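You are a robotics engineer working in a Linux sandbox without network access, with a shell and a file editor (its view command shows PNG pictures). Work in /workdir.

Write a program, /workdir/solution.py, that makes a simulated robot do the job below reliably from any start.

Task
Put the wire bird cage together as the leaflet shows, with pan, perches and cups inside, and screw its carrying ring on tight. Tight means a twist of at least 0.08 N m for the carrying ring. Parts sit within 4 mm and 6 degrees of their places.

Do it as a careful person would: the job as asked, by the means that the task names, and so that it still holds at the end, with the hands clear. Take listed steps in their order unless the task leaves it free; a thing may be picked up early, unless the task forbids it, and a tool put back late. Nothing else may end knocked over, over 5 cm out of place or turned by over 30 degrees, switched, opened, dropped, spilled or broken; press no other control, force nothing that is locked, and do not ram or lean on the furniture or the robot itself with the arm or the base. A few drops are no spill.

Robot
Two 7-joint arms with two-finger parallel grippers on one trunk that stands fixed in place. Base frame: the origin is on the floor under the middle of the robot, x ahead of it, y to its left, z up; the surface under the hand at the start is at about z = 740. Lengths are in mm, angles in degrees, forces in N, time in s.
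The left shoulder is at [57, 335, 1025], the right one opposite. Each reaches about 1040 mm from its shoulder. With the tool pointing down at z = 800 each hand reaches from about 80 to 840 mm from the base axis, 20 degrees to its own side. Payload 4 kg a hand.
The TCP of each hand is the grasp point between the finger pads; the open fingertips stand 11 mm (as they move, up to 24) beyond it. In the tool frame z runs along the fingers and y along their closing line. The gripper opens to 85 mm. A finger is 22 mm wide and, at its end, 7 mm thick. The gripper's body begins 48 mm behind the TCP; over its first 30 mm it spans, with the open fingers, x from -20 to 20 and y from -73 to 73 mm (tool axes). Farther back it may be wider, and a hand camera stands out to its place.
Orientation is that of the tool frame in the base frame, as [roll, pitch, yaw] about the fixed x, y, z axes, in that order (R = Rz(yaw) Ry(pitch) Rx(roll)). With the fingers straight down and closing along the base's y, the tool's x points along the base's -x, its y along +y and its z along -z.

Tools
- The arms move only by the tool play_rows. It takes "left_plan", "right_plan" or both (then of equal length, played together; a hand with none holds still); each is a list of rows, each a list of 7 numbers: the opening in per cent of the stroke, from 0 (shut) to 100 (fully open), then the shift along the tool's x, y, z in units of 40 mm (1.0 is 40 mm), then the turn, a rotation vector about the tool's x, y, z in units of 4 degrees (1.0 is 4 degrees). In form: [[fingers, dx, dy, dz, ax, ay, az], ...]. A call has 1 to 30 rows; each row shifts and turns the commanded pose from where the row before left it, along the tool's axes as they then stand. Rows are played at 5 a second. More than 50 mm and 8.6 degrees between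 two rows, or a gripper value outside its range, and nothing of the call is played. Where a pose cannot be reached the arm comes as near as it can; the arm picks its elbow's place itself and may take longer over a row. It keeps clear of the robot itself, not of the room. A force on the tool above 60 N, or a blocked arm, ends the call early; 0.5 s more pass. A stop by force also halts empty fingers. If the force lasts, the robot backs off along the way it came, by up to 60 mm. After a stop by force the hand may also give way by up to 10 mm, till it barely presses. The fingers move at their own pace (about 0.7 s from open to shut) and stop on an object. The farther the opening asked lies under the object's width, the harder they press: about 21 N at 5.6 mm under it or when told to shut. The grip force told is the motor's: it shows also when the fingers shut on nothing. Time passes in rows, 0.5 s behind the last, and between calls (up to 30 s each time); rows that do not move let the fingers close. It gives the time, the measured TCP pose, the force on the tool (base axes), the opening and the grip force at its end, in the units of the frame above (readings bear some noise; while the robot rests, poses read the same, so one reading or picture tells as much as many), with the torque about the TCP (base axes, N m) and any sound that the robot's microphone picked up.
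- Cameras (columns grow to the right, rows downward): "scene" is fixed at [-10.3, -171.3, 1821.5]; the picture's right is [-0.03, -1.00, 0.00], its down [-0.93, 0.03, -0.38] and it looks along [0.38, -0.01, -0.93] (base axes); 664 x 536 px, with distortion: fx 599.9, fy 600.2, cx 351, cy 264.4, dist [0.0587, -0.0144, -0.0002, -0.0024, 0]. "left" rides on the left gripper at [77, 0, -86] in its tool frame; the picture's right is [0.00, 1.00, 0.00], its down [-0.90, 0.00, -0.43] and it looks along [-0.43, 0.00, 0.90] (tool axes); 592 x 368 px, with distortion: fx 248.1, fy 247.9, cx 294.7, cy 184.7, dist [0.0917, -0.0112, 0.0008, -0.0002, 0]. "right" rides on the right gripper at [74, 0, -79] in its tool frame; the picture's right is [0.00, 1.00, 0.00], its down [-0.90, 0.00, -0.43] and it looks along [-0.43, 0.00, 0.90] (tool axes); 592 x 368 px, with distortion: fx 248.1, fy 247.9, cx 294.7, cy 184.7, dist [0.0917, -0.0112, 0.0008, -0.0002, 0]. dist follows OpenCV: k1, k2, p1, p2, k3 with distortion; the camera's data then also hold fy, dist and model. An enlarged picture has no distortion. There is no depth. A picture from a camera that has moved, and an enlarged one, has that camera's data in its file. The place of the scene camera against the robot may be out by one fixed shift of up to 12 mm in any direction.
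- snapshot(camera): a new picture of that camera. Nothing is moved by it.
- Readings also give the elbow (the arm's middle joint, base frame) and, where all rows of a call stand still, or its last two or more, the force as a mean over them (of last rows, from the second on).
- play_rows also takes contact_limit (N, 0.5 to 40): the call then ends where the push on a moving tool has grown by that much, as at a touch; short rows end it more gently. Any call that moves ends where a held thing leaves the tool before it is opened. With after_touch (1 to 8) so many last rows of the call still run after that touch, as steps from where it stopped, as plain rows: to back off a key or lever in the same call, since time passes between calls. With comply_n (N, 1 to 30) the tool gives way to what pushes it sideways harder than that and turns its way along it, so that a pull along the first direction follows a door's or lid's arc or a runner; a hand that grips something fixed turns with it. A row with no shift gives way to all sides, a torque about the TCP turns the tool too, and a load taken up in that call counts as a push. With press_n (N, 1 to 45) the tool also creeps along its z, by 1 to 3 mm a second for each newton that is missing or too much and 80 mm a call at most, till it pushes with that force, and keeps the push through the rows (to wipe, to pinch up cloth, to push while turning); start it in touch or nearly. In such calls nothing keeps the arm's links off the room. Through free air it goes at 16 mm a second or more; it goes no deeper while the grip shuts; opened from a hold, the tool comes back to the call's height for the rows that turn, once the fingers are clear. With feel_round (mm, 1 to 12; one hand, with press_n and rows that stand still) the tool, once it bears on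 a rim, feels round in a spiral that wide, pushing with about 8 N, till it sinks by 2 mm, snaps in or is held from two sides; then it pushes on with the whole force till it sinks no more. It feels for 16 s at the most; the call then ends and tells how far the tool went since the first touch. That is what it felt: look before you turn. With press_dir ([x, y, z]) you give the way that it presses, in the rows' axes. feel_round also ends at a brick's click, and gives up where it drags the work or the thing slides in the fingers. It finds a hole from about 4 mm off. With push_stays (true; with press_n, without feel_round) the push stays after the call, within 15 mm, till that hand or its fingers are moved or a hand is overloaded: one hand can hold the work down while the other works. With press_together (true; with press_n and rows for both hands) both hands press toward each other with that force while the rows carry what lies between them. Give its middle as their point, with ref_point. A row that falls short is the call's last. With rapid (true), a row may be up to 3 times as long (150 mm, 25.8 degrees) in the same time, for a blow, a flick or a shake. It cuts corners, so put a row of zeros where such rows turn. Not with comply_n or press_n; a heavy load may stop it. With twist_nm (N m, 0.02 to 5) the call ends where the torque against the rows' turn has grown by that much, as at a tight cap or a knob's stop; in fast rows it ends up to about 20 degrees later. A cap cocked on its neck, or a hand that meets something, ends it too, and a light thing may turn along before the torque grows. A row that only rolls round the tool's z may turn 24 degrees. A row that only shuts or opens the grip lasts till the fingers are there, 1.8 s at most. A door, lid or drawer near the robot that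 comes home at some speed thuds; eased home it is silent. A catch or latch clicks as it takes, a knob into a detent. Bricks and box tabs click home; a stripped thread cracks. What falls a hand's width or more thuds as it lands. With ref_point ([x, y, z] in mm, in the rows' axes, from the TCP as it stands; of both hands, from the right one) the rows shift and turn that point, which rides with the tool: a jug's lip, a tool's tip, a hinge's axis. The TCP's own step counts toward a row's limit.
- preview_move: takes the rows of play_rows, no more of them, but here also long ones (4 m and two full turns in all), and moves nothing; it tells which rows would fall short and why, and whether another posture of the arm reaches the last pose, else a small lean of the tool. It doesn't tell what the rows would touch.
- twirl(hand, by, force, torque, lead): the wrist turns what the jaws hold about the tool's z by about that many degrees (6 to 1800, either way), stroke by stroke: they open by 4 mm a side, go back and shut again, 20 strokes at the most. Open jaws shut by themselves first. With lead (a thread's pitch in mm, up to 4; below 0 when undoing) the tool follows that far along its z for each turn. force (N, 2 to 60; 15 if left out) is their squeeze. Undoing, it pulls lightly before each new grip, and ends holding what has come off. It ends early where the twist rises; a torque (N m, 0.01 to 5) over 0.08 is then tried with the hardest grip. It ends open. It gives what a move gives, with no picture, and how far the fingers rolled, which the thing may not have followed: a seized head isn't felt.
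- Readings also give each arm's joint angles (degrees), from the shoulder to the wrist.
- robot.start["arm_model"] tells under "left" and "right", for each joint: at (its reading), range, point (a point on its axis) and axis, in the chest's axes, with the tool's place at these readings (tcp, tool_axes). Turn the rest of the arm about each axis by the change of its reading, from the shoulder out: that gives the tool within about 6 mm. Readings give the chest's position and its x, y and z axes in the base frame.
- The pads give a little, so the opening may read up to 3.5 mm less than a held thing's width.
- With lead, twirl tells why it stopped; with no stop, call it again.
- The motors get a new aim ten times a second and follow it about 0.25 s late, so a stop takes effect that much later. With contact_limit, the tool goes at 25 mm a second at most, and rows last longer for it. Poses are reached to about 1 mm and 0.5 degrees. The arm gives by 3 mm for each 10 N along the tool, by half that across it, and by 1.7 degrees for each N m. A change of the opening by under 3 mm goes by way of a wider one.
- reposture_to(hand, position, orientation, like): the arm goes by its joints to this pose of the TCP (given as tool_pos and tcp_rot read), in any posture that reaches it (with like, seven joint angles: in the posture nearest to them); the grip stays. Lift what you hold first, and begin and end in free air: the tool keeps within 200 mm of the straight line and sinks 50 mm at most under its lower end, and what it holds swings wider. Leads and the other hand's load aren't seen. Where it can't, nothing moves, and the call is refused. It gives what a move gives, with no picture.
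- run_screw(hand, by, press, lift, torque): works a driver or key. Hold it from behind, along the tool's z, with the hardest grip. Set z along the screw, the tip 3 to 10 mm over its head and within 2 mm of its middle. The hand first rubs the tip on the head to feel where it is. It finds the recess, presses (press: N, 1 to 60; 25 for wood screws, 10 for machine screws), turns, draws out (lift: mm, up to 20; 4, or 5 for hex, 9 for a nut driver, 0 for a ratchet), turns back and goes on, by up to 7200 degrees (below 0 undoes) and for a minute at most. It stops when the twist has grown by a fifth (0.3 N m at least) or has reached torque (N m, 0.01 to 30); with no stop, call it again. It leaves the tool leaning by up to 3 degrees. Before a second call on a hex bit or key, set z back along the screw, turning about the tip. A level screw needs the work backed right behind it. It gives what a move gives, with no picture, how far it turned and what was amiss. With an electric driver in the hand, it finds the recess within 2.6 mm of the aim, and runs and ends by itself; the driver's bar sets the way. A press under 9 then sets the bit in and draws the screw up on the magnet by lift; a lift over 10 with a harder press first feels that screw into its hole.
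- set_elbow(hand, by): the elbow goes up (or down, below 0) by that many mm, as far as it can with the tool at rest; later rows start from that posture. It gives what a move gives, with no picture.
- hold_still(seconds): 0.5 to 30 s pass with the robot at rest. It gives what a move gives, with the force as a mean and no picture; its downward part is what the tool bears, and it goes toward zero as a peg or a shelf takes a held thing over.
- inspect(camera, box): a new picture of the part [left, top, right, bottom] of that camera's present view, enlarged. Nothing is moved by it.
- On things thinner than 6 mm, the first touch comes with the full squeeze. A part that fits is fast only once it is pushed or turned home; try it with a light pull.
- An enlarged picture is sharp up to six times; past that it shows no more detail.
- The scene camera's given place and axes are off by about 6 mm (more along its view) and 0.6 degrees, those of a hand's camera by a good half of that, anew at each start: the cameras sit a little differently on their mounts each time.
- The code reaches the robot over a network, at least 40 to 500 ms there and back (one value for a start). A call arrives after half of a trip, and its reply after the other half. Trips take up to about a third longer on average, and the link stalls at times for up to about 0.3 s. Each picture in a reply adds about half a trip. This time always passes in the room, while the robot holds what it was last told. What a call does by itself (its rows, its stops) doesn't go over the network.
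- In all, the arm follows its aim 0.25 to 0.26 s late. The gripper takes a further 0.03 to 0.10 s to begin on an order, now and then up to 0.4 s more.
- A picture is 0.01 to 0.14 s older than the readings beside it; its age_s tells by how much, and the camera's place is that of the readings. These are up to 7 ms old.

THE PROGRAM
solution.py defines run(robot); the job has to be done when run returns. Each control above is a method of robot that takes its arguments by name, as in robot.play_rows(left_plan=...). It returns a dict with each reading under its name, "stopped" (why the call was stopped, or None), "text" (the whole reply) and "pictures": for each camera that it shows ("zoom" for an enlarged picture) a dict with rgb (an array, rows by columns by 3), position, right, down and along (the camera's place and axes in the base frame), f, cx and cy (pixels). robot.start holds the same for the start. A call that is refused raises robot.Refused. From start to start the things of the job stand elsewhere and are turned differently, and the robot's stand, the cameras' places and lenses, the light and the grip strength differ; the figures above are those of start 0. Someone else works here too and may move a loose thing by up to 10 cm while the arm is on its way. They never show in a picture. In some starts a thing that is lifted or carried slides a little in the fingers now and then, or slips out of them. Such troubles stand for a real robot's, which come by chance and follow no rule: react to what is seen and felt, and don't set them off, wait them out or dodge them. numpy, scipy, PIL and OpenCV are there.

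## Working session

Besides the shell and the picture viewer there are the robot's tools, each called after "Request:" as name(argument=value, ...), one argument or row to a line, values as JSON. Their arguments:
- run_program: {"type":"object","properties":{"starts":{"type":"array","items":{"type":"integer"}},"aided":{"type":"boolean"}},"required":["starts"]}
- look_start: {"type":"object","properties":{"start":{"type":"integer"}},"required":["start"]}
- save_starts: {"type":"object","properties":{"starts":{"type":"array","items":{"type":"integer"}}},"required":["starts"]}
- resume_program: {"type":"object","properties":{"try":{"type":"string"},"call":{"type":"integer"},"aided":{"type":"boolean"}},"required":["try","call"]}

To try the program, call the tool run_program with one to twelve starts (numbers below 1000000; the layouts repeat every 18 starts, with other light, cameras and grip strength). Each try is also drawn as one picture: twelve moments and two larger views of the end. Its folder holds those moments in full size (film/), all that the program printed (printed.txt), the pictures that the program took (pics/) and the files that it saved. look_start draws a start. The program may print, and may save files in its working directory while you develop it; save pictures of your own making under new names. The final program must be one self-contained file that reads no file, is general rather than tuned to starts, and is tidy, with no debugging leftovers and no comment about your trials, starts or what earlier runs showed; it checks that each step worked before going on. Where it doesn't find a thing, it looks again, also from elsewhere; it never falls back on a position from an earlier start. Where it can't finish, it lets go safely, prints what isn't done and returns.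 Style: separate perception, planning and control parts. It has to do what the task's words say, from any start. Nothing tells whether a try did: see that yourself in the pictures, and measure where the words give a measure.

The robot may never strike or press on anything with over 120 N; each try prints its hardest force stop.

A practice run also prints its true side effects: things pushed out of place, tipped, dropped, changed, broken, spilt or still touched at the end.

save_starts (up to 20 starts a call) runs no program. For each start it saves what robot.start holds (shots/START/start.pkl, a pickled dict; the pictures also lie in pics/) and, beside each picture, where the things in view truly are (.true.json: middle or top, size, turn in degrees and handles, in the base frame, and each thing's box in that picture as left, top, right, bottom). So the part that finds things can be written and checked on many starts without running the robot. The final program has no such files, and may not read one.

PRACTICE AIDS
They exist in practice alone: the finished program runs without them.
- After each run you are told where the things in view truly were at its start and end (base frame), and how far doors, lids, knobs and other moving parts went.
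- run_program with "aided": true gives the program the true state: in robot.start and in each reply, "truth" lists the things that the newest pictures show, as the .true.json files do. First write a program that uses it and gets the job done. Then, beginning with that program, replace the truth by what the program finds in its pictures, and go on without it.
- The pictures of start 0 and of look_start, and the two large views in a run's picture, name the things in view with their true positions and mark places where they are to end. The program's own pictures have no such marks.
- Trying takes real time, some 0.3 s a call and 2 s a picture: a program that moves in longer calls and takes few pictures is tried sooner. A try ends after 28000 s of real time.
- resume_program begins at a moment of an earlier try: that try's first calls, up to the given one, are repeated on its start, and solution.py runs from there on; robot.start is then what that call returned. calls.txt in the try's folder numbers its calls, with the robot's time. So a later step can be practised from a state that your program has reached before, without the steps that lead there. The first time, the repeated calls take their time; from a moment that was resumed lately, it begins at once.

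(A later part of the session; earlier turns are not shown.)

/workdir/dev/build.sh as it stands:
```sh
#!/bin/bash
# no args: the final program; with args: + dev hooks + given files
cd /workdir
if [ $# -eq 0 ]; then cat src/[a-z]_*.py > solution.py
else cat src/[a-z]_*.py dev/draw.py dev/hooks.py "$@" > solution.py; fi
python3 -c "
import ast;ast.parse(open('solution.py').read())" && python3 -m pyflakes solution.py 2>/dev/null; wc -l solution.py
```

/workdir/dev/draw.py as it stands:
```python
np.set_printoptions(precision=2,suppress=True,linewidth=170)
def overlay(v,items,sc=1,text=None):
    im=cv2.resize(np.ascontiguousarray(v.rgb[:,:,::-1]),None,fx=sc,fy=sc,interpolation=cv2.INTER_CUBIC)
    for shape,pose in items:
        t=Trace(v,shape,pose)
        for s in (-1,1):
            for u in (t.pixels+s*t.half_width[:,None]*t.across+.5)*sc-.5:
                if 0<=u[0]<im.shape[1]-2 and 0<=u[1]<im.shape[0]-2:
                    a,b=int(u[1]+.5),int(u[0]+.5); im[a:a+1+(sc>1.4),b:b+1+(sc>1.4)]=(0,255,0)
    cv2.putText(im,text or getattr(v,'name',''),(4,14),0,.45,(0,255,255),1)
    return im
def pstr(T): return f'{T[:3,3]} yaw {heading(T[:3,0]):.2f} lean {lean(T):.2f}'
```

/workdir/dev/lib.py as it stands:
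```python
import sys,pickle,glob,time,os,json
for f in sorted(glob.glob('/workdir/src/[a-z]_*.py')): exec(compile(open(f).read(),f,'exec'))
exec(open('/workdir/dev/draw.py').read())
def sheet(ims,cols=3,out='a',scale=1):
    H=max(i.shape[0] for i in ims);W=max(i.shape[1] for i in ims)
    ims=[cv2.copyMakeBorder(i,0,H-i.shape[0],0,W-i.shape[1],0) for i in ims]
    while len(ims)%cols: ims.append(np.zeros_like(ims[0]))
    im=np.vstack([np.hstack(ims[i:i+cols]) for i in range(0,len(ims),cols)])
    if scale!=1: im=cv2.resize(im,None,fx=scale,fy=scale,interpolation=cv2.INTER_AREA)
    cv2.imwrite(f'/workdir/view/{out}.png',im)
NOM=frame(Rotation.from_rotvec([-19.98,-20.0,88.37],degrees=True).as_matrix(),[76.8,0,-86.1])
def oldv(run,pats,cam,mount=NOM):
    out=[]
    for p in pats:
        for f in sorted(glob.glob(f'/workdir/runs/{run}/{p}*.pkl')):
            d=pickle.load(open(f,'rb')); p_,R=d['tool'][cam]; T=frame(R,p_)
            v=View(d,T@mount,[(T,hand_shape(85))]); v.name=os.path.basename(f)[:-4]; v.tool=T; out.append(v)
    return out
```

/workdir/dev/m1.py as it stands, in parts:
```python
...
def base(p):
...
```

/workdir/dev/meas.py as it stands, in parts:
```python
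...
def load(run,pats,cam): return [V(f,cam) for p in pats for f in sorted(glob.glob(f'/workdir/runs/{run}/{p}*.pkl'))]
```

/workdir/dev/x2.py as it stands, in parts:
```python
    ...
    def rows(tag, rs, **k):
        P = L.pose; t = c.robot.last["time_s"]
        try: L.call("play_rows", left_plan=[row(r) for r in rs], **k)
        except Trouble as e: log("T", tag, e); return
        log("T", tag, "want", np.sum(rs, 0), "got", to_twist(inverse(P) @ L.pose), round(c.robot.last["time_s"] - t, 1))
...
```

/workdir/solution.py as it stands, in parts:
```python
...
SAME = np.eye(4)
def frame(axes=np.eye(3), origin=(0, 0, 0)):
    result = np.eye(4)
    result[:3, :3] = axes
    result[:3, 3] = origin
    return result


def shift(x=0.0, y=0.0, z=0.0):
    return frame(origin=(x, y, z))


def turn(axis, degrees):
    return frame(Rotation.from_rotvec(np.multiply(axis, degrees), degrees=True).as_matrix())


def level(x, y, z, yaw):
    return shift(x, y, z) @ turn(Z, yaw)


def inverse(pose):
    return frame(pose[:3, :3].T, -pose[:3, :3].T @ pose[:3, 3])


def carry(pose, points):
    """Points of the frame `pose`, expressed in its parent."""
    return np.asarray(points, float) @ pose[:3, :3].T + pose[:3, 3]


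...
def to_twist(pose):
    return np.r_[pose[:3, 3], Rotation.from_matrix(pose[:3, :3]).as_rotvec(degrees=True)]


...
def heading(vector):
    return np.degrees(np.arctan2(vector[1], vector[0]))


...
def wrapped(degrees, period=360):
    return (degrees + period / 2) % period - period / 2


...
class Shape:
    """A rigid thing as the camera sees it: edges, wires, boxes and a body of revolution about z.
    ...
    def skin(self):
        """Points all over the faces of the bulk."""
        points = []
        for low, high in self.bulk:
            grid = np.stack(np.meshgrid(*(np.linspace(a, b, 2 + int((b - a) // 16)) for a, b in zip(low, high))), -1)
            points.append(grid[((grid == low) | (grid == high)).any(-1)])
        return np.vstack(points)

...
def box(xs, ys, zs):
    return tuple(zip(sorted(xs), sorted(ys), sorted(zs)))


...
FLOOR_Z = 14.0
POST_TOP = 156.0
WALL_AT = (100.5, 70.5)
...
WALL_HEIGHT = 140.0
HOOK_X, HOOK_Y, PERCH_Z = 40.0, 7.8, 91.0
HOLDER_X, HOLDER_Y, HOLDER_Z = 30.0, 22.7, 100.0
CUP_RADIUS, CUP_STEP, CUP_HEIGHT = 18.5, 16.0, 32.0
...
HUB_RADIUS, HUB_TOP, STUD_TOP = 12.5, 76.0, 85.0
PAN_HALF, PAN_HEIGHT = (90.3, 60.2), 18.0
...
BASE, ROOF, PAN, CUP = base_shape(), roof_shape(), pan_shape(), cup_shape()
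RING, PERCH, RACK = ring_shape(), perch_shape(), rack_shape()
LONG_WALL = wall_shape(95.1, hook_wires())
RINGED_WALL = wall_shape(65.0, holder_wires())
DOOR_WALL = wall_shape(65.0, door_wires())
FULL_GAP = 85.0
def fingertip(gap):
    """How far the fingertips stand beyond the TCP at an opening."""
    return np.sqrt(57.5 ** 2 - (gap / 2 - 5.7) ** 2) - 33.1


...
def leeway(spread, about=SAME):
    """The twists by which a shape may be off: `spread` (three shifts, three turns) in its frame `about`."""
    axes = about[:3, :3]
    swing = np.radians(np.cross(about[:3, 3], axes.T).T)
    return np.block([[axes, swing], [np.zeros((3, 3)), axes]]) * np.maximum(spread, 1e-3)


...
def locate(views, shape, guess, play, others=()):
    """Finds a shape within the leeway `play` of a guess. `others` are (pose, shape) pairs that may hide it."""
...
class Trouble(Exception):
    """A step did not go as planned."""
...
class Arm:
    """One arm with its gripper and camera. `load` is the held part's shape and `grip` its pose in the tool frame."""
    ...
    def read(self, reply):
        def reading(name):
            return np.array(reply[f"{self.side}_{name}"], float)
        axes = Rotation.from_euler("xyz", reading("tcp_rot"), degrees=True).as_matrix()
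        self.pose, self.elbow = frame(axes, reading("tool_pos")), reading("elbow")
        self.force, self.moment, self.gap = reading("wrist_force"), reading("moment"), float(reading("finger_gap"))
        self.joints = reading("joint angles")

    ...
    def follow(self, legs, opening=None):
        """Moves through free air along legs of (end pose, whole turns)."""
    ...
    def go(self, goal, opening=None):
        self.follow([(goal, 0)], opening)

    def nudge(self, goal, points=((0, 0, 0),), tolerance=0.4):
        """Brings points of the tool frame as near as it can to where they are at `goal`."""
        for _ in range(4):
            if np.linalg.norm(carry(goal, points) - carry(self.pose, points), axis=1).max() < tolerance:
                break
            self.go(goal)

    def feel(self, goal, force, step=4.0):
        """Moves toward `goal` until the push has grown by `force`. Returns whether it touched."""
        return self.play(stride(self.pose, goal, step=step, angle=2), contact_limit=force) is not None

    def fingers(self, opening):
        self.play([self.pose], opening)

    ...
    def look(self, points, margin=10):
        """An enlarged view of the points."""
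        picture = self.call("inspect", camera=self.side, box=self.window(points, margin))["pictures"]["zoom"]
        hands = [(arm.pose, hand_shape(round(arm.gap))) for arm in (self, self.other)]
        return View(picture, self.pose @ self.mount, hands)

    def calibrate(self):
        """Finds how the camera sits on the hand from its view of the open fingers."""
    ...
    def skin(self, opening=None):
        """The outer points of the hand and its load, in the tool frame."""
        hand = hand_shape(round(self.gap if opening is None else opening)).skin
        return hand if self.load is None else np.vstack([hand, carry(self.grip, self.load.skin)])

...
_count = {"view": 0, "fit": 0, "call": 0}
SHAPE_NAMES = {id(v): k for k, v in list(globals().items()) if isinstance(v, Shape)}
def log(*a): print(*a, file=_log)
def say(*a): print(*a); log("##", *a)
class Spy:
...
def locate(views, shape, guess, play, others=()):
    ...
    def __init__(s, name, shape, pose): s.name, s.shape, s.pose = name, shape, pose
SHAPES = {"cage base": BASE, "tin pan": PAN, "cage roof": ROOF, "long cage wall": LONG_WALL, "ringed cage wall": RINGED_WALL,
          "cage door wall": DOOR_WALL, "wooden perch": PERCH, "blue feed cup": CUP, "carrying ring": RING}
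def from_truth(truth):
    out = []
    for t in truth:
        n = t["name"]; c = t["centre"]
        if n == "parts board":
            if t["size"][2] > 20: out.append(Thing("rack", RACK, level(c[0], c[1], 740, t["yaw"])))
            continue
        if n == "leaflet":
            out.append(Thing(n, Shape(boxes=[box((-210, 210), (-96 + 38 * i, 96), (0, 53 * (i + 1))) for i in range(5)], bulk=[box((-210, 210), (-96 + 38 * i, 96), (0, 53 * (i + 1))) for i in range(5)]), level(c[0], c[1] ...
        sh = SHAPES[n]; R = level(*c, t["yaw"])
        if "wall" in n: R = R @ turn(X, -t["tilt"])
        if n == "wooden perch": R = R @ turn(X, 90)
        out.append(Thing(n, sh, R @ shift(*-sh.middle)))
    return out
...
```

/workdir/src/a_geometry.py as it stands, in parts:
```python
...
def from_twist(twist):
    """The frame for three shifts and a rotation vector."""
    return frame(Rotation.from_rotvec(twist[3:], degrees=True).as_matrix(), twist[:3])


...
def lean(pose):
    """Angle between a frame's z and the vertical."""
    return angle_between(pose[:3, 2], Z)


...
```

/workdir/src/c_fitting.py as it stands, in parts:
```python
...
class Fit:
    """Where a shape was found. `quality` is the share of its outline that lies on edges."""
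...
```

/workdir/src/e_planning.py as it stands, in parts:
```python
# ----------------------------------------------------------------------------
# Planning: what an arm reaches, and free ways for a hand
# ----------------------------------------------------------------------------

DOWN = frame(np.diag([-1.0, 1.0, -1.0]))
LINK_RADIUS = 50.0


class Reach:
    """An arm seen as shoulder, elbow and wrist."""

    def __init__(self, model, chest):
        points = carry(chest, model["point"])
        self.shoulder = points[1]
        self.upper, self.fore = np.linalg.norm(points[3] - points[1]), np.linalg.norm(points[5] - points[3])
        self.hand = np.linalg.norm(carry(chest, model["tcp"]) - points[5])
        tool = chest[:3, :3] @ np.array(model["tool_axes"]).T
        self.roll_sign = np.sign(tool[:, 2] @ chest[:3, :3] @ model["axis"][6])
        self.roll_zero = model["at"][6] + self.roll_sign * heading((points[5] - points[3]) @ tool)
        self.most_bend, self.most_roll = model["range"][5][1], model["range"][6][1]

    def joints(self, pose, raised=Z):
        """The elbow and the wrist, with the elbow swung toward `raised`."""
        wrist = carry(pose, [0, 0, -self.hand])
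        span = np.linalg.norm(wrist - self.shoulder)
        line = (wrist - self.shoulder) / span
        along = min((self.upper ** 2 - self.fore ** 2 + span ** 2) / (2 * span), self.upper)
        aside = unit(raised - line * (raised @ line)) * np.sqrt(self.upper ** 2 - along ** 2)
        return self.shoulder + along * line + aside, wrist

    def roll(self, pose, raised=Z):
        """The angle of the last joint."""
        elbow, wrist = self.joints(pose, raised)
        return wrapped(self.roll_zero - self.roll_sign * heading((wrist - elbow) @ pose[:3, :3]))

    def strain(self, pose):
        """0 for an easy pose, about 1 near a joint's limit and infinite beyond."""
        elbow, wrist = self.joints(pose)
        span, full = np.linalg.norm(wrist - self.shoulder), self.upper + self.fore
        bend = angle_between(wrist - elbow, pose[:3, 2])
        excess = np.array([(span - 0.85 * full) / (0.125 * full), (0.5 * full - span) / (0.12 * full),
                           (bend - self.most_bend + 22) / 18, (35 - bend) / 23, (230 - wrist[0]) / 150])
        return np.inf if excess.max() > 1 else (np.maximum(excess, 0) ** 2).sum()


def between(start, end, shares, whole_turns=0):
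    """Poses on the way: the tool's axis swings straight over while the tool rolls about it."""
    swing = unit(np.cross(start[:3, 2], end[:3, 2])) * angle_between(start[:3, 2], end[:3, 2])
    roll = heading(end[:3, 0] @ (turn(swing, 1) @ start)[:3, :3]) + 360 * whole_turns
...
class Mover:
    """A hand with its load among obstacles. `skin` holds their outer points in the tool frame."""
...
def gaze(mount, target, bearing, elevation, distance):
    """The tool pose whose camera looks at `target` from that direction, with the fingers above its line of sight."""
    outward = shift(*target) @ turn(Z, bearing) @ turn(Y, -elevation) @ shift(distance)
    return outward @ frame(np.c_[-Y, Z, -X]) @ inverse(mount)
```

View /workdir/view/a.png

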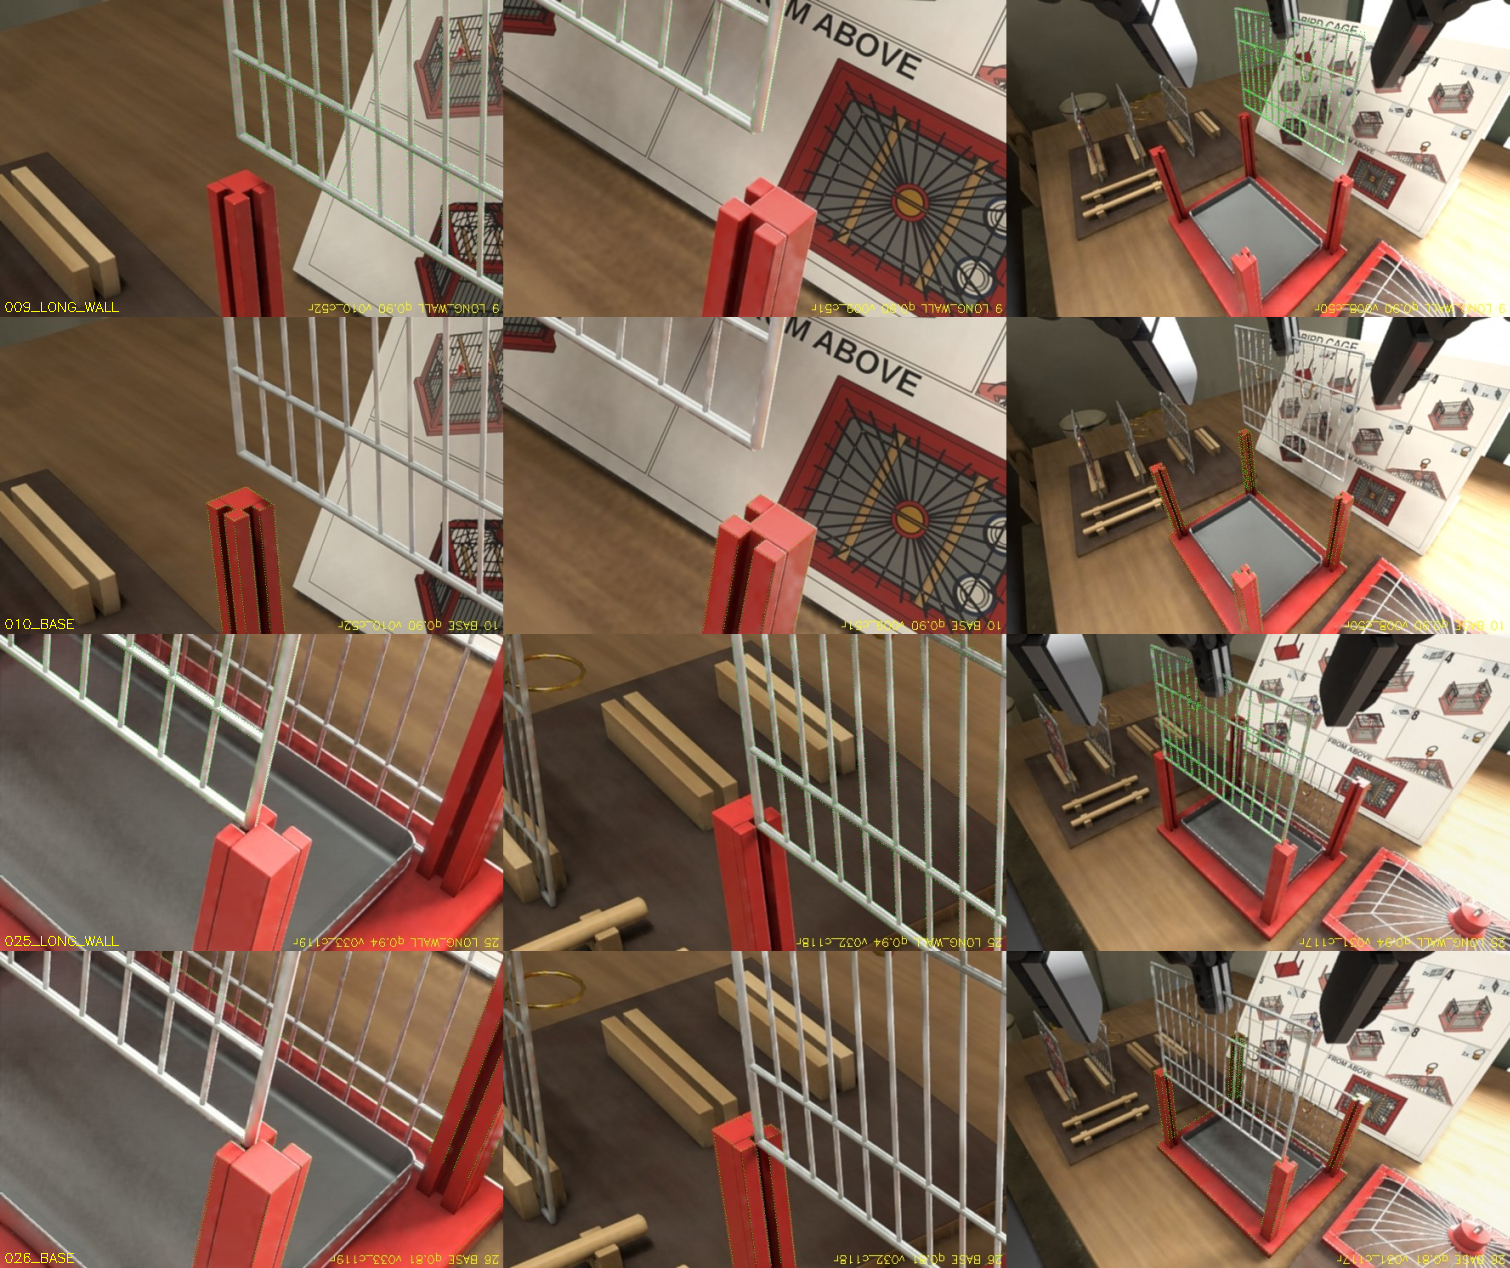

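```bash
cd /workdir; cat > src/g_cell.py <<'PYEOF'
# ----------------------------------------------------------------------------
# Control: both arms among the things on the table
# ----------------------------------------------------------------------------

GOOD_FIT = 0.65


class Lost(Trouble):
    """A thing is not where it was last seen."""

    def __init__(self, thing):
        super().__init__(f"the {thing.name} is not where it was")
        thing.pose = None


@dataclass(eq=False)
class Thing:
    """`pose` is None while the thing is held or lost; `seat` is its frame in the base's once it is fitted."""
    name: str
    shape: Shape
    pose: np.ndarray = None
    seat: np.ndarray = None


def resting(pose, aside, height, tilt, yaw):
    """The leeway of a thing that rests at about that pose."""
    return leeway((aside, aside, height, tilt, tilt, yaw), frame(pose[:3, :3].T))


class Cell:
    """The arms and what is known of the things around them."""

    def __init__(self, robot):
        self.arms = left, right = Arm(robot, "left"), Arm(robot, "right")
        left.other, right.other = right, left
        self.table = 740.0
        self.base = Thing("base", BASE)
        self.things = [self.base]

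    def obstacles(self, but=None):
        return [(thing.pose, thing.shape) for thing in self.things if thing is not but and thing.pose is not None]

    def set_base(self, pose):
        self.base.pose = pose
        for thing in self.things:
            if thing.seat is not None:
                thing.pose = pose @ thing.seat

    def mover(self, arm, more=(), but=None, opening=None):
        return Mover(arm.reach, arm.skin(opening), self.obstacles(but) + list(more), self.table)

    def way(self, arm, goal):
        return self.mover(arm, arm.other.obstacles()).way(arm.pose, goal, arm.elbow - arm.reach.shoulder)

    def travel(self, arm, goal, opening=None):
        """Takes a hand to a pose by a free way, sending the other one aside if need be."""
        crowded = Mover(arm.reach, arm.skin(), arm.other.obstacles(), 0).room(goal) < 20
        legs = None if crowded else self.way(arm, goal)
        if legs is None:
            self.park(arm.other)
            legs = self.way(arm, goal)
        if legs is None:
            raise Trouble(f"there is no free way for the {arm.side} hand")
        arm.follow(legs, opening)

    def park(self, arm):
        """Moves a hand up and out to its own side."""
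        side = np.sign(arm.reach.shoulder[1])
        for ahead, out in ((400, 470), (330, 600), (480, 380)):
            spot = level(ahead, side * out, self.table + 350, heading(arm.pose[:3, 1]) - 90) @ DOWN
            legs = self.way(arm, spot)
            if legs is not None:
                return arm.follow(legs)
        raise Trouble(f"the {arm.side} hand cannot make room")

    def viewpoint(self, arm, target, distances, elevations, liking=lambda bearing: 0, other_at=()):
        """A free pose for looking at `target`. `liking` prices a bearing; `other_at` is where the other hand will be."""
        options = []
        for distance, elevation, bearing in itertools.product(distances, elevations, range(0, 360, 12)):
            pose = gaze(arm.mount, target, bearing, elevation, distance)
            cost = (arm.reach.effort(pose) + liking(bearing)
                    + 0.02 * abs(elevation - elevations[0]) + 0.003 * abs(distance - distances[0]))
            if np.isfinite(cost):
                options.append((cost, pose))
        mover = self.mover(arm, [solid for pose in other_at for solid in arm.other.obstacles(pose)])
        for _, pose in sorted(options, key=lambda option: option[0]):
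            if mover.room(pose) > 35:
                return pose
        raise Trouble(f"the {arm.side} hand has no place to look from")

    def refine(self, arm, thing, play):
        """Takes a close look at a thing and corrects its pose."""
        view = arm.look(carry(thing.pose, thing.shape.corners), 14)
        fit = locate([view], thing.shape, thing.pose, play, self.obstacles(thing))
        if fit.quality < GOOD_FIT:
            raise Lost(thing)
        thing.pose = fit.pose

    def find_base(self, views, more=()):
        """Corrects the base's pose from views that show it."""
        for play in (resting(self.base.pose, 1.5, 1, 0.2, 0.6), resting(self.base.pose, 5, 1.5, 0.3, 2.5)):
            fit = locate(views, BASE, self.base.pose, play, [*self.obstacles(self.base), *more])
            if fit.quality >= GOOD_FIT:
                return self.set_base(fit.pose)
        raise Lost(self.base)

    def find_load(self, arm, views, spread):
        """Corrects how a part lies in the hand from views that show it."""
        for scale in (1, 3):
            play = leeway(np.multiply(spread, scale), inverse(arm.grip))
            fit = locate(views, arm.load, arm.pose @ arm.grip, play, self.obstacles())
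            if fit.quality >= GOOD_FIT:
                arm.grip = inverse(arm.pose) @ fit.pose
                return
        raise Trouble(f"the part in the {arm.side} hand cannot be made out")


PYEOF
python3 - <<'PYEOF'
s=open('/workdir/src/e_planning.py').read()
s=s.replace('''        return np.inf if excess.max() > 1 else (np.maximum(excess, 0) ** 2).sum()
''','''        return np.inf if excess.max() > 1 else (np.maximum(excess, 0) ** 2).sum()

    def effort(self, pose):
        """The strain, and more where the last joint nears the end of its range."""
        return self.strain(pose) + max(abs(self.roll(pose)) - 135, 0) / 30
''')
s+='''

# ----------------------------------------------------------------------------
# Planning: how each kind of part is held and set in
# ----------------------------------------------------------------------------

@dataclass(eq=False)
class Recipe:
    """Poses are in the part's frame, seats in the base's."""
    shape: Shape
    places: list            # for each place in the cage, the seats that fill it
    stances: list           # turns that leave the part looking the same
    grips: list             # pairs of a tool pose and its price
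    width: float            # of the part between the fingers
    opening: float          # of the fingers on their way to and from the part
    entry: float            # height over the seat at which the cage begins to guide the part
    spots: list             # the points that have to be lined up
    slack: tuple            # how the part may sit askew in the fingers
    watched: bool = False   # whether the other hand's camera has to guide it


def spins(count):
    return [turn(Z, 360 * k / count) for k in range(count)]


def wall_seat(quarter):
    return turn(Z, 90 * quarter) @ shift(0, -WALL_AT[1 - quarter % 2], FLOOR_Z)


def wall_recipe(shape, quarters):
    half = shape.high[0] - 1.3
    grips = [(shift(z=WALL_HEIGHT - 6) @ flip @ turn(Y, tilt) @ DOWN @ shift(z=-9), tilt / 100)
             for flip in spins(2) for tilt in (0, 15, 30, 45)]
    return Recipe(shape, [[wall_seat(quarter)] for quarter in quarters], [SAME], grips, 2.8, 28,
                  POST_TOP - FLOOR_Z, [(-half, 0, 0), (half, 0, 0)], (2.5, 1, 2.5, 1.5, 2, 0.7), watched=True)


def cup_recipe(ringed_seat):
    places = [[ringed_seat @ shift(x, HOLDER_Y, HOLDER_Z + 1 - CUP_STEP) @ turn(Z, yaw) for yaw in (90, -90)]
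              for x in (-HOLDER_X, HOLDER_X)]
    grip = shift(z=CUP_HEIGHT - 10 + fingertip(2 * CUP_RADIUS) - 2) @ DOWN
    return Recipe(CUP, places, spins(24), [(grip, 0)], 2 * CUP_RADIUS, 56, CUP_STEP, [(0, 0, 0)],
                  (2, 0.7, 2, 1, 3, 0))


LYING = turn(X, 90)
ROOF_SEAT = shift(z=POST_TOP - 6)

PAN_RECIPE = Recipe(PAN, [[shift(z=FLOOR_Z) @ spin for spin in spins(2)]], spins(2),
                    [(shift(0, PAN_HALF[1] - 0.5, PAN_HEIGHT + 10) @ flip @ DOWN @ shift(-20), 0) for flip in spins(2)],
                    2.5, 28, POST_TOP - FLOOR_Z, [(-90, 0, 0), (90, 0, 0)], (2, 1, 2, 2.5, 2, 1))
LONG_RECIPE = wall_recipe(LONG_WALL, (0, 2))
DOOR_RECIPE = wall_recipe(DOOR_WALL, (1, 3))
RINGED_RECIPE = wall_recipe(RINGED_WALL, (1, 3))
PERCH_RECIPE = Recipe(PERCH, [[shift(x, 0, FLOOR_Z + PERCH_Z) @ spin @ LYING for spin in spins(2)]
                              for x in (-HOOK_X, HOOK_X)], [SAME, turn(Y, 180)],
                      [(inverse(LYING) @ turn(Z, 90) @ DOWN @ shift(z=-12), 0)], 10, 28,
                      POST_TOP - FLOOR_Z - PERCH_Z + 5, [(0, 0, -67), (0, 0, 67)], (2, 0.7, 2, 0.1, 2.5, 0.7))
ROOF_RECIPE = Recipe(ROOF, [[ROOF_SEAT @ spin for spin in spins(2)]], spins(2),
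                     [(shift(z=60 + fingertip(2 * HUB_RADIUS) - 1) @ spin @ DOWN, 0) for spin in spins(12)],
                     2 * HUB_RADIUS, 50, 6, [(-105, -75, 0), (105, 75, 0), (-105, 75, 0), (105, -75, 0)],
                     (2, 0.7, 2, 1, 2, 2), watched=True)


'''
open('/workdir/src/e_planning.py','w').write(s)
PYEOF
cat > src/h_job.py <<'PYEOF'
# ----------------------------------------------------------------------------
# The job
# ----------------------------------------------------------------------------

STANDOFF, POISE = 120.0, 35.0


class Job:
    """Picks the parts up and sets them into the cage."""

    def __init__(self, cell):
        self.cell = cell

    def free_seats(self, recipe):
        taken = [thing.seat for thing in self.cell.things if thing.seat is not None]
        return [seat for place in recipe.places for seat in place
                if all(np.linalg.norm(other[:3, 3] - seat[:3, 3]) > 10 for other in taken)]

    def hover(self, recipe, seat):
        """The height over a seat at which a part is clear of the cage."""
        return max(POST_TOP - (carry(seat, recipe.shape.corners)[:, 2].min()), recipe.entry) + 24

    def seat_effort(self, arm, recipe, seat, grip):
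        pose = self.cell.base.pose @ seat @ grip
        return max(arm.reach.effort(shift(z=height) @ pose) for height in (0, self.hover(recipe, seat)))

    def pick_effort(self, arm, recipe, part, pose):
        effort = max(arm.reach.effort(pose), arm.reach.strain(shift(z=STANDOFF) @ pose))
        if not np.isfinite(effort):
            return np.inf
        mover = self.cell.mover(arm, but=part, opening=recipe.opening)
        room = min(mover.room(shift(z=height) @ pose) for height in (0, POISE))
        return effort + 3 * np.exp(-room / 4) if room > 0.5 else np.inf

    def choose(self, recipe, part, seats):
        """The easiest arm, stance, grip and seat for a part."""
        options = []
        for arm, (grip, price) in itertools.product(self.cell.arms, recipe.grips):
            for seat, stance in itertools.product(seats, recipe.stances):
                cost = price + self.seat_effort(arm, recipe, seat, grip)
                if np.isfinite(cost):
                    pick = part.pose @ stance @ grip
                    roll = arm.reach.roll(pick) - arm.reach.roll(self.cell.base.pose @ seat @ grip)
                    cost += self.pick_effort(arm, recipe, part, pick) + abs(roll) / 500
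                    options.append((cost, arm, stance, grip, seat))
        cost, *choice = min(options, key=lambda option: option[0], default=[np.inf])
        if not np.isfinite(cost):
            raise Trouble(f"no hand can take the {part.name} to its place")
        return choice

    def pick(self, arm, recipe, part, grip):
        cell = self.cell
        aside = shift(y=70) if recipe.width < 5 and recipe.watched else SAME
        cell.travel(arm, shift(z=STANDOFF) @ part.pose @ grip @ aside, FULL_GAP)
        cell.refine(arm, part, resting(part.pose, 3, 2, 1, 2))
        cell.travel(arm, shift(z=POISE) @ part.pose @ grip, recipe.opening)
        cell.refine(arm, part, resting(part.pose, 1, 0.7, 0.3, 0.7))
        goal = part.pose @ grip
        arm.nudge(shift(z=POISE) @ goal, [(0, 0, 15)], 1.0)
        if arm.feel(goal[:3, 3] - arm.pose[:3, 3], 4):
            raise Trouble(f"the fingers met something on the way to the {part.name}")
        arm.fingers(0)
        if abs(arm.gap - recipe.width) > max(1.5, 0.15 * recipe.width):
            raise Trouble(f"the fingers did not close on the {part.name}")
        arm.load, arm.grip = part.shape, inverse(arm.pose) @ part.pose
        part.pose = None
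        arm.go(shift(z=45) @ arm.aim)

    def measure(self, arm, recipe, seat, spread):
        """Looks how the held part and the base lie."""
        cell, held = self.cell, arm.pose @ arm.grip
        part_points, base_points = carry(held, recipe.shape.corners), carry(cell.base.pose, BASE.corners)
        if recipe.watched:
            entry = cell.base.pose @ seat @ shift(z=recipe.entry)
            views = [arm.other.look(np.vstack([part_points, base_points]))]
            views += [arm.other.look([carry(held, spot), carry(entry, spot)], 25) for spot in recipe.spots]
            cell.find_load(arm, views, spread)
            cell.find_base(views, [(arm.pose @ arm.grip, recipe.shape)])
        else:
            cell.find_load(arm, [arm.look(part_points)], spread)
            cell.find_base([arm.look(base_points)], [(arm.pose @ arm.grip, recipe.shape)])

    def line_up(self, arm, recipe, seat, height, tolerance):
        goal = shift(z=height) @ self.cell.base.pose @ seat @ inverse(arm.grip)
        arm.nudge(goal, carry(arm.grip, recipe.spots), tolerance)

    def height_over(self, arm, seat):
        return (arm.pose @ arm.grip)[2, 3] - (self.cell.base.pose @ seat)[2, 3]

    def post_watcher(self, arm, recipe, seat, grip):
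        """Brings the other hand to where it sees the part enter."""
        cell = self.cell
        place = cell.base.pose @ seat
        facing = heading(place[:3, 0])
        elevations = (22, 28, 35) if recipe.shape is ROOF else (35, 42, 28)
        spot = cell.viewpoint(arm.other, carry(place, (0, 0, recipe.entry + 10)), (350, 320, 390, 430), elevations,
                              lambda bearing: abs(abs(wrapped(bearing - facing, 180)) - 45) / 30,
                              [shift(z=height) @ place @ grip for height in (0, self.hover(recipe, seat))])
        cell.travel(arm.other, spot, FULL_GAP)
        cell.find_base([arm.other.look(carry(cell.base.pose, BASE.corners))])

    def set_in(self, arm, recipe, part, seat):
        cell, hover = self.cell, self.hover(recipe, seat)
        cell.travel(arm, shift(z=hover) @ cell.base.pose @ seat @ inverse(arm.grip))
        self.measure(arm, recipe, seat, recipe.slack)
        for _ in range(6):
            if recipe.watched:
                self.line_up(arm, recipe, seat, recipe.entry + 5, 1.5)
                self.measure(arm, recipe, seat, np.multiply(recipe.slack, 0.25))
                self.line_up(arm, recipe, seat, recipe.entry + 4, 0.45)
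            else:
                self.line_up(arm, recipe, seat, hover - 10, 0.7)
            arm.feel(-cell.base.pose[:3, 2] * (self.height_over(arm, seat) + 4), 4)
            say("landed", part.name, to_twist(inverse(cell.base.pose @ seat) @ arm.pose @ arm.grip))
            if self.height_over(arm, seat) < 2.5:
                break
            arm.feel(Z * (recipe.entry + 5 - self.height_over(arm, seat)), 8)
        else:
            raise Trouble(f"the {part.name} does not go in")
        arm.fingers(recipe.width + min(recipe.opening - recipe.width, 6 if recipe.shape is CUP else 20))
        arm.load, part.seat = None, seat
        cell.set_base(cell.base.pose)
        arm.feel(Z * max(cell.base.pose[2, 3] + POST_TOP + 50 - arm.pose[2, 3], 40), 5)

    def check(self, arm, recipe, part):
        cell = self.cell
        if recipe.watched:
            arm = arm.other
        else:
            arm.go(shift(z=70) @ arm.aim, FULL_GAP)
        view = arm.look(np.vstack([carry(part.pose, part.shape.corners), carry(cell.base.pose, BASE.corners)]))
        cell.find_base([view])
        views = [view, arm.look(carry(part.pose, part.shape.corners))]
        fit = locate(views, part.shape, part.pose, resting(part.pose, 1.5, 2, 1, 1), cell.obstacles(part))
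        say("check", part.name, round(fit.quality, 2), to_twist(inverse(part.pose) @ fit.pose))

    def fit(self, recipe, part):
        arm, stance, grip, seat = self.choose(recipe, part, self.free_seats(recipe))
        part.pose = part.pose @ stance
        if recipe.watched:
            self.post_watcher(arm, recipe, seat, grip)
        self.pick(arm, recipe, part, grip)
        self.set_in(arm, recipe, part, seat)
        self.check(arm, recipe, part)
PYEOF
cat > dev/xcommon.py <<'PYEOF'
import base64, io
SHAPES = {"cage base": BASE, "tin pan": PAN, "cage roof": ROOF, "long cage wall": LONG_WALL, "ringed cage wall": RINGED_WALL,
          "cage door wall": DOOR_WALL, "wooden perch": PERCH, "blue feed cup": CUP, "carrying ring": RING}
_steps = [box((-210, 210), (-96 + 38 * i, 96), (0, 53 * (i + 1))) for i in range(5)]
TRUE_LEAFLET = Shape(boxes=_steps, bulk=_steps)
SHAPE_NAMES[id(TRUE_LEAFLET)] = "TRUE_LEAFLET"
def from_truth(truth):
    out = []
    for t in truth:
        n = t["name"]; c = t["centre"]
        if n == "parts board":
            if t["size"][2] > 20: out.append(Thing("rack", RACK, level(c[0], c[1], 740, t["yaw"])))
            continue
        if n == "leaflet": out.append(Thing(n, TRUE_LEAFLET, level(c[0], c[1], 740, t["yaw"]))); continue
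        sh = SHAPES[n]; R = level(*c, t["yaw"])
        if "wall" in n: R = R @ turn(X, -t["tilt"])
        if n == "wooden perch": R = R @ turn(X, 90)
        out.append(Thing(n, sh, R @ shift(*-sh.middle)))
    return out
def seed(cell, truth):
    for t in from_truth(truth):
        if t.shape is BASE: cell.base.pose = t.pose
        else: cell.things.append(t)
def get(cell, shape): return [t for t in cell.things if t.shape is shape]
def checkpoint(cell):
    """Saves the whole state; dev/resume.py embeds it."""
    named = {id(v): k for k, v in globals().items() if isinstance(v, (Shape, type))}
    class P(pickle.Pickler):
        def persistent_id(s, o): return "robot" if isinstance(o, Spy) else named.get(id(o)) if isinstance(o, Shape) else None
    def plain(o): return {k: v for k, v in vars(o).items() if k not in ("robot", "other", "reach", "lens", "held")}
    state = dict(cell={k: v for k, v in vars(cell).items() if k not in ("arms", "things") and not isinstance(v, Thing)},
                 named={k: cell.things.index(v) for k, v in vars(cell).items() if isinstance(v, Thing)},
                 things=[vars(t) for t in cell.things],
                 arms=[(plain(a), vars(a.reach), {k: (np.zeros(v.shape[:2] + (0,)) if k == "rgb" else v) for k, v in a.lens.items()},
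                        cell.things.index(a.held) if getattr(a, "held", None) else None) for a in cell.arms])
    with open(f"state_{_count['call']}.pkl", "wb") as f: P(f).dump(state)
    log("CHECKPOINT", _count["call"])
def restore(robot):
    class U(pickle.Unpickler):
        def persistent_load(s, k): return globals()[k]
    st = U(io.BytesIO(base64.b64decode(STATE))).load()
    _count["call"] = STATE_CALL
    cell = Cell.__new__(Cell); vars(cell).update(st["cell"])
    cell.things = []
    for d in st["things"]:
        t = Thing.__new__(Thing); vars(t).update(d); cell.things.append(t)
    for k, i in st["named"].items(): setattr(cell, k, cell.things[i])
    arms = []
    for d, r, lens, held in st["arms"]:
        a = Arm.__new__(Arm); vars(a).update(d); a.robot = robot; a.lens = lens; a.reach = Reach.__new__(Reach); vars(a.reach).update(r)
        a.held = None if held is None else cell.things[held]; arms.append(a)
    arms[0].other, arms[1].other = arms[1], arms[0]; cell.arms = tuple(arms)
    return cell
STATE = None
PYEOF
cat > dev/resume.sh <<'PYEOF'
#!/bin/bash
# dev/resume.sh RUN CALL files... : builds solution.py with the state of that checkpoint embedded
cd /workdir; f=$(ls runs/$1*/state_$2.pkl)
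echo "STATE = '$(base64 -w0 $f)'; STATE_CALL = $2" > /tmp/state.py
shift 2; dev/build.sh dev/xcommon.py /tmp/state.py "$@"
PYEOF
chmod +x dev/resume.sh
cat > dev/x3.py <<'PYEOF'
def run(robot):
    robot = Spy(robot)
    if STATE: cell = restore(robot)
    else:
        cell = Cell(robot); seed(cell, robot.start["truth"]); say("cal", [a.calibrate() for a in cell.arms])
    job = Job(cell)
    def loose(shape): return [t for t in get(cell, shape) if t.seat is None]
    for recipe in (PAN_RECIPE, LONG_RECIPE, DOOR_RECIPE, RINGED_RECIPE, PERCH_RECIPE, "cup", ROOF_RECIPE):
        if recipe == "cup": recipe = cup_recipe(get(cell, RINGED_WALL)[0].seat)
        for part in sorted(loose(recipe.shape), key=lambda t: -t.pose[0, 3]):
            job.fit(recipe, part); checkpoint(cell); say("done", part.name, _count["call"], robot.last["time_s"])
PYEOF
dev/build.sh dev/xcommon.py dev/x3.py
```

```text
1280 solution.py
```

Request:
run_program(
  starts=[1],
  aided=true,
)

```text
start 1: the program crashed; ended at 1 s after 2 calls; force stops 0; side effects: none; picture: runs/013_start1/film.png
truly, at the start (base frame, mm): cage base middle [532.0, -153.0, 818.0], turned -174.0 degrees; tin pan middle [377.0, -385.0, 758.0], turned -90.0 degrees; cage roof middle [550.0, -395.0, 791.0], turned -90.0 degrees; long cage wall middle [604.0, 208.0, 819.0], turned -95.0 degrees; long cage wall middle [534.0, 215.0, 819.0], turned -95.0 degrees; ringed cage wall middle [456.0, 222.0, 817.0], turned -95.0 degrees; cage door wall middle [361.0, 231.0, 819.0], turned -95.0 degrees; wooden perch middle [381.0, 121.0, 764.0], turned -95.0 degrees; blue feed cup middle [342.0, -618.0, 756.0], turned -104.0 degrees; wooden perch middle [377.0, 79.0, 764.0], turned -95.0 degrees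; blue feed cup middle [365.0, -529.0, 765.0], turned -165.0 degrees; carrying ring middle [651.0, -609.0, 765.0], turned 167.0 degrees; parts board middle [467.0, 186.0, 755.0], turned -95.0 degrees; leaflet middle [795.0, -148.0, 873.0], turned -89.0 degrees; parts board middle [475.0, -420.0, 744.0], turned -90.0 degrees
truly, at the end (base frame, mm): cage base middle [532.0, -153.0, 818.0], turned -174.0 degrees; tin pan middle [377.0, -385.0, 758.0], turned -90.0 degrees; cage roof middle [550.0, -395.0, 791.0], turned -90.0 degrees; long cage wall middle [604.0, 208.0, 819.0], turned -95.0 degrees; long cage wall middle [534.0, 215.0, 819.0], turned -95.0 degrees; ringed cage wall middle [456.0, 222.0, 817.0], turned -95.0 degrees; cage door wall middle [361.0, 231.0, 819.0], turned -95.0 degrees; wooden perch middle [381.0, 121.0, 764.0], turned -95.0 degrees; blue feed cup middle [342.0, -618.0, 756.0], turned -104.0 degrees; wooden perch middle [377.0, 79.0, 764.0], turned -95.0 degrees; blue feed cup middle [365.0, -529.0, 765.0], turned -165.0 degrees; carrying ring middle [651.0, -609.0, 765.0], turned 167.0 degrees; parts board middle [467.0, 186.0, 755.0], turned -95.0 degrees; leaflet middle [795.0, -148.0, 873.0], turned -89.0 degrees; parts board middle [475.0, -420.0, 744.0], turned -90.0 degrees
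cal [np.True_, np.True_]
Traceback (most recent call last):
  File "solution.py", line 1280, in run
    job.fit(recipe, part); checkpoint(cell); say("done", part.name, _count["call"], robot.last["time_s"])
    ~~~~~~~^^^^^^^^^^^^^^
  File "solution.py", line 1139, in fit
    arm, stance, grip, seat = self.choose(recipe, part, self.free_seats(recipe))
                              ~~~~~~~~~~~^^^^^^^^^^^^^^^^^^^^^^^^^^^^^^^^^^^^^^^
  File "solution.py", line 1049, in choose
    raise Trouble(f"no hand can take the {part.name} to its place")
<run_path>.Trouble: no hand can take the tin pan to its place
```

```bash
cd /workdir; cat > dev/mock.py <<'PYEOF'
# ideal robot for testing the planning alone
from lib import *
import copy
SHAPE_NAMES={}; _count={'call':0}
VERB=False
def log(*a):
    if VERB: print(*a)
say=log
class Spy: pass
exec(open('/workdir/dev/xcommon.py').read())
def truth(s):
    seen={}
    for c in ['scene','right','left']:
        for t in json.load(open(f'/workdir/shots/{s}/pics/000_{c}.true.json'))['things']: seen[(t['name'],tuple(t['centre']))]=t
    return list(seen.values())
class Mock:
    class Refused(Exception): pass
    def __init__(s,n):
        s.start=pickle.load(open(f'/workdir/shots/{n}/start.pkl','rb')); s.d={k:v for k,v in s.start.items() if k.startswith(('left','right'))}
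        s.T={h:frame(Rotation.from_euler('xyz',s.d[h+'_tcp_rot'],degrees=True).as_matrix(),s.d[h+'_tool_pos']) for h in('left','right')}
        ch=frame(np.array(s.start['chest axes']).T,s.start['chest position']); s.R={h:Reach(s.start['arm_model'][h],ch) for h in s.T}
        s.width=0; s.t=0; s.calls=0; s.worst=0
    def play_rows(s,left_plan=None,right_plan=None,**k):
        h='left' if left_plan else 'right'; rows=left_plan or right_plan; s.calls+=1
        for r in rows:
            s.T[h]=s.T[h]@from_twist(np.array(r[1:])*[40,40,40,4,4,4]); s.t+=.2
            assert np.linalg.norm(r[1:4])*40<=50 and np.linalg.norm(r[4:])*4<=(8.6 if abs(r[4])+abs(r[5])>1e-6 else 24),r
        s.t+=.6
        s.d[h+'_tool_pos']=s.T[h][:3,3]; s.d[h+'_tcp_rot']=Rotation.from_matrix(s.T[h][:3,:3]).as_euler('xyz',degrees=True)
        s.d[h+'_elbow']=s.R[h].joints(s.T[h])[0]; s.d[h+'_finger_gap']=rows[-1][0]*.85 if rows[-1][0]>0 else s.width
        return dict(s.d,stopped=None,text='')
    def inspect(s,camera,box):
        s.t+=.3; s.calls+=1
        return dict(pictures={'zoom':dict(rgb=np.zeros((368,592,3),np.uint8),f=248,cx=296,cy=184)})
def locate(views,shape,guess,play,others=()): return Fit(guess,1.0)
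PYEOF
cat > dev/t3.py <<'PYEOF'
import mock; from mock import *
import traceback
G=vars(mock); import lib; lib.locate=locate; lib.say=lib.log=log
for n in map(int,sys.argv[1:]) if len(sys.argv)>1 else range(18):
    t0=time.time(); r=Mock(n); cell=Cell(r); seed(cell,truth(n)); job=Job(cell); out=[]
    for t in cell.things:
        if t.shape is CUP and lean(t.pose)>10: t.pose=level(*t.pose[:2,3],740,0)
    def loose(shape): return [t for t in get(cell, shape) if t.seat is None]
    for recipe in (PAN_RECIPE, LONG_RECIPE, DOOR_RECIPE, RINGED_RECIPE, PERCH_RECIPE, "cup", ROOF_RECIPE):
        if recipe == "cup": recipe = cup_recipe(get(cell, RINGED_WALL)[0].seat)
        for part in sorted(loose(recipe.shape), key=lambda t: -t.pose[0, 3]):
            r.width=recipe.width
            try:
                arm,st,g,se=job.choose(recipe,part,job.free_seats(recipe)); tag=f'{arm.side[0]}{180-lean(g) if recipe.watched else 0:.0f}'
                job.fit(recipe, part); out.append(part.name.split()[-2][:4]+':'+tag)
            except Trouble as e:
                out.append(f'[{part.name}: {e}]'); part.seat=job.free_seats(recipe)[0]; cell.set_base(cell.base.pose)
                for a in cell.arms: a.load=None
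    print(n,' '.join(out),f't={r.t:.0f} calls={r.calls} cpu={time.time()-t0:.0f}',flush=True)
PYEOF
cd dev; python3 - <<'PYEOF'
import mock; from mock import *
r=Mock(1); cell=Cell(r); seed(cell,truth(1)); job=Job(cell); pan=get(cell,PAN)[0]; R=PAN_RECIPE
for arm in cell.arms:
  for g,_ in R.grips:
    print(arm.side,[job.seat_effort(arm,R,s,g) for s in job.free_seats(R)],[(arm.reach.effort(pan.pose@s@g),cell.mover(arm,but=pan,opening=28).room(pan.pose@s@g)) for s in R.stances])
print(job.hover(R,job.free_seats(R)[0]))
PYEOF
```

```text
left [inf, np.float64(0.48140773261516395)] [(np.float64(inf), np.float64(0.2021968789655375)), (inf, np.float64(13.202196878965538))]
left [inf, np.float64(0.1785446882197727)] [(inf, np.float64(0.2021968789655375)), (np.float64(inf), np.float64(13.202196878965538))]
right [np.float64(0.0), np.float64(0.8486443173556116)] [(np.float64(0.14233882309940926), np.float64(0.2021968789655375)), (inf, np.float64(13.202196878965538))]
right [np.float64(1.267895751890353), np.float64(0.0)] [(np.float64(0.1635881430408114), np.float64(0.2021968789655375)), (inf, np.float64(13.202196878965538))]
166.0
```

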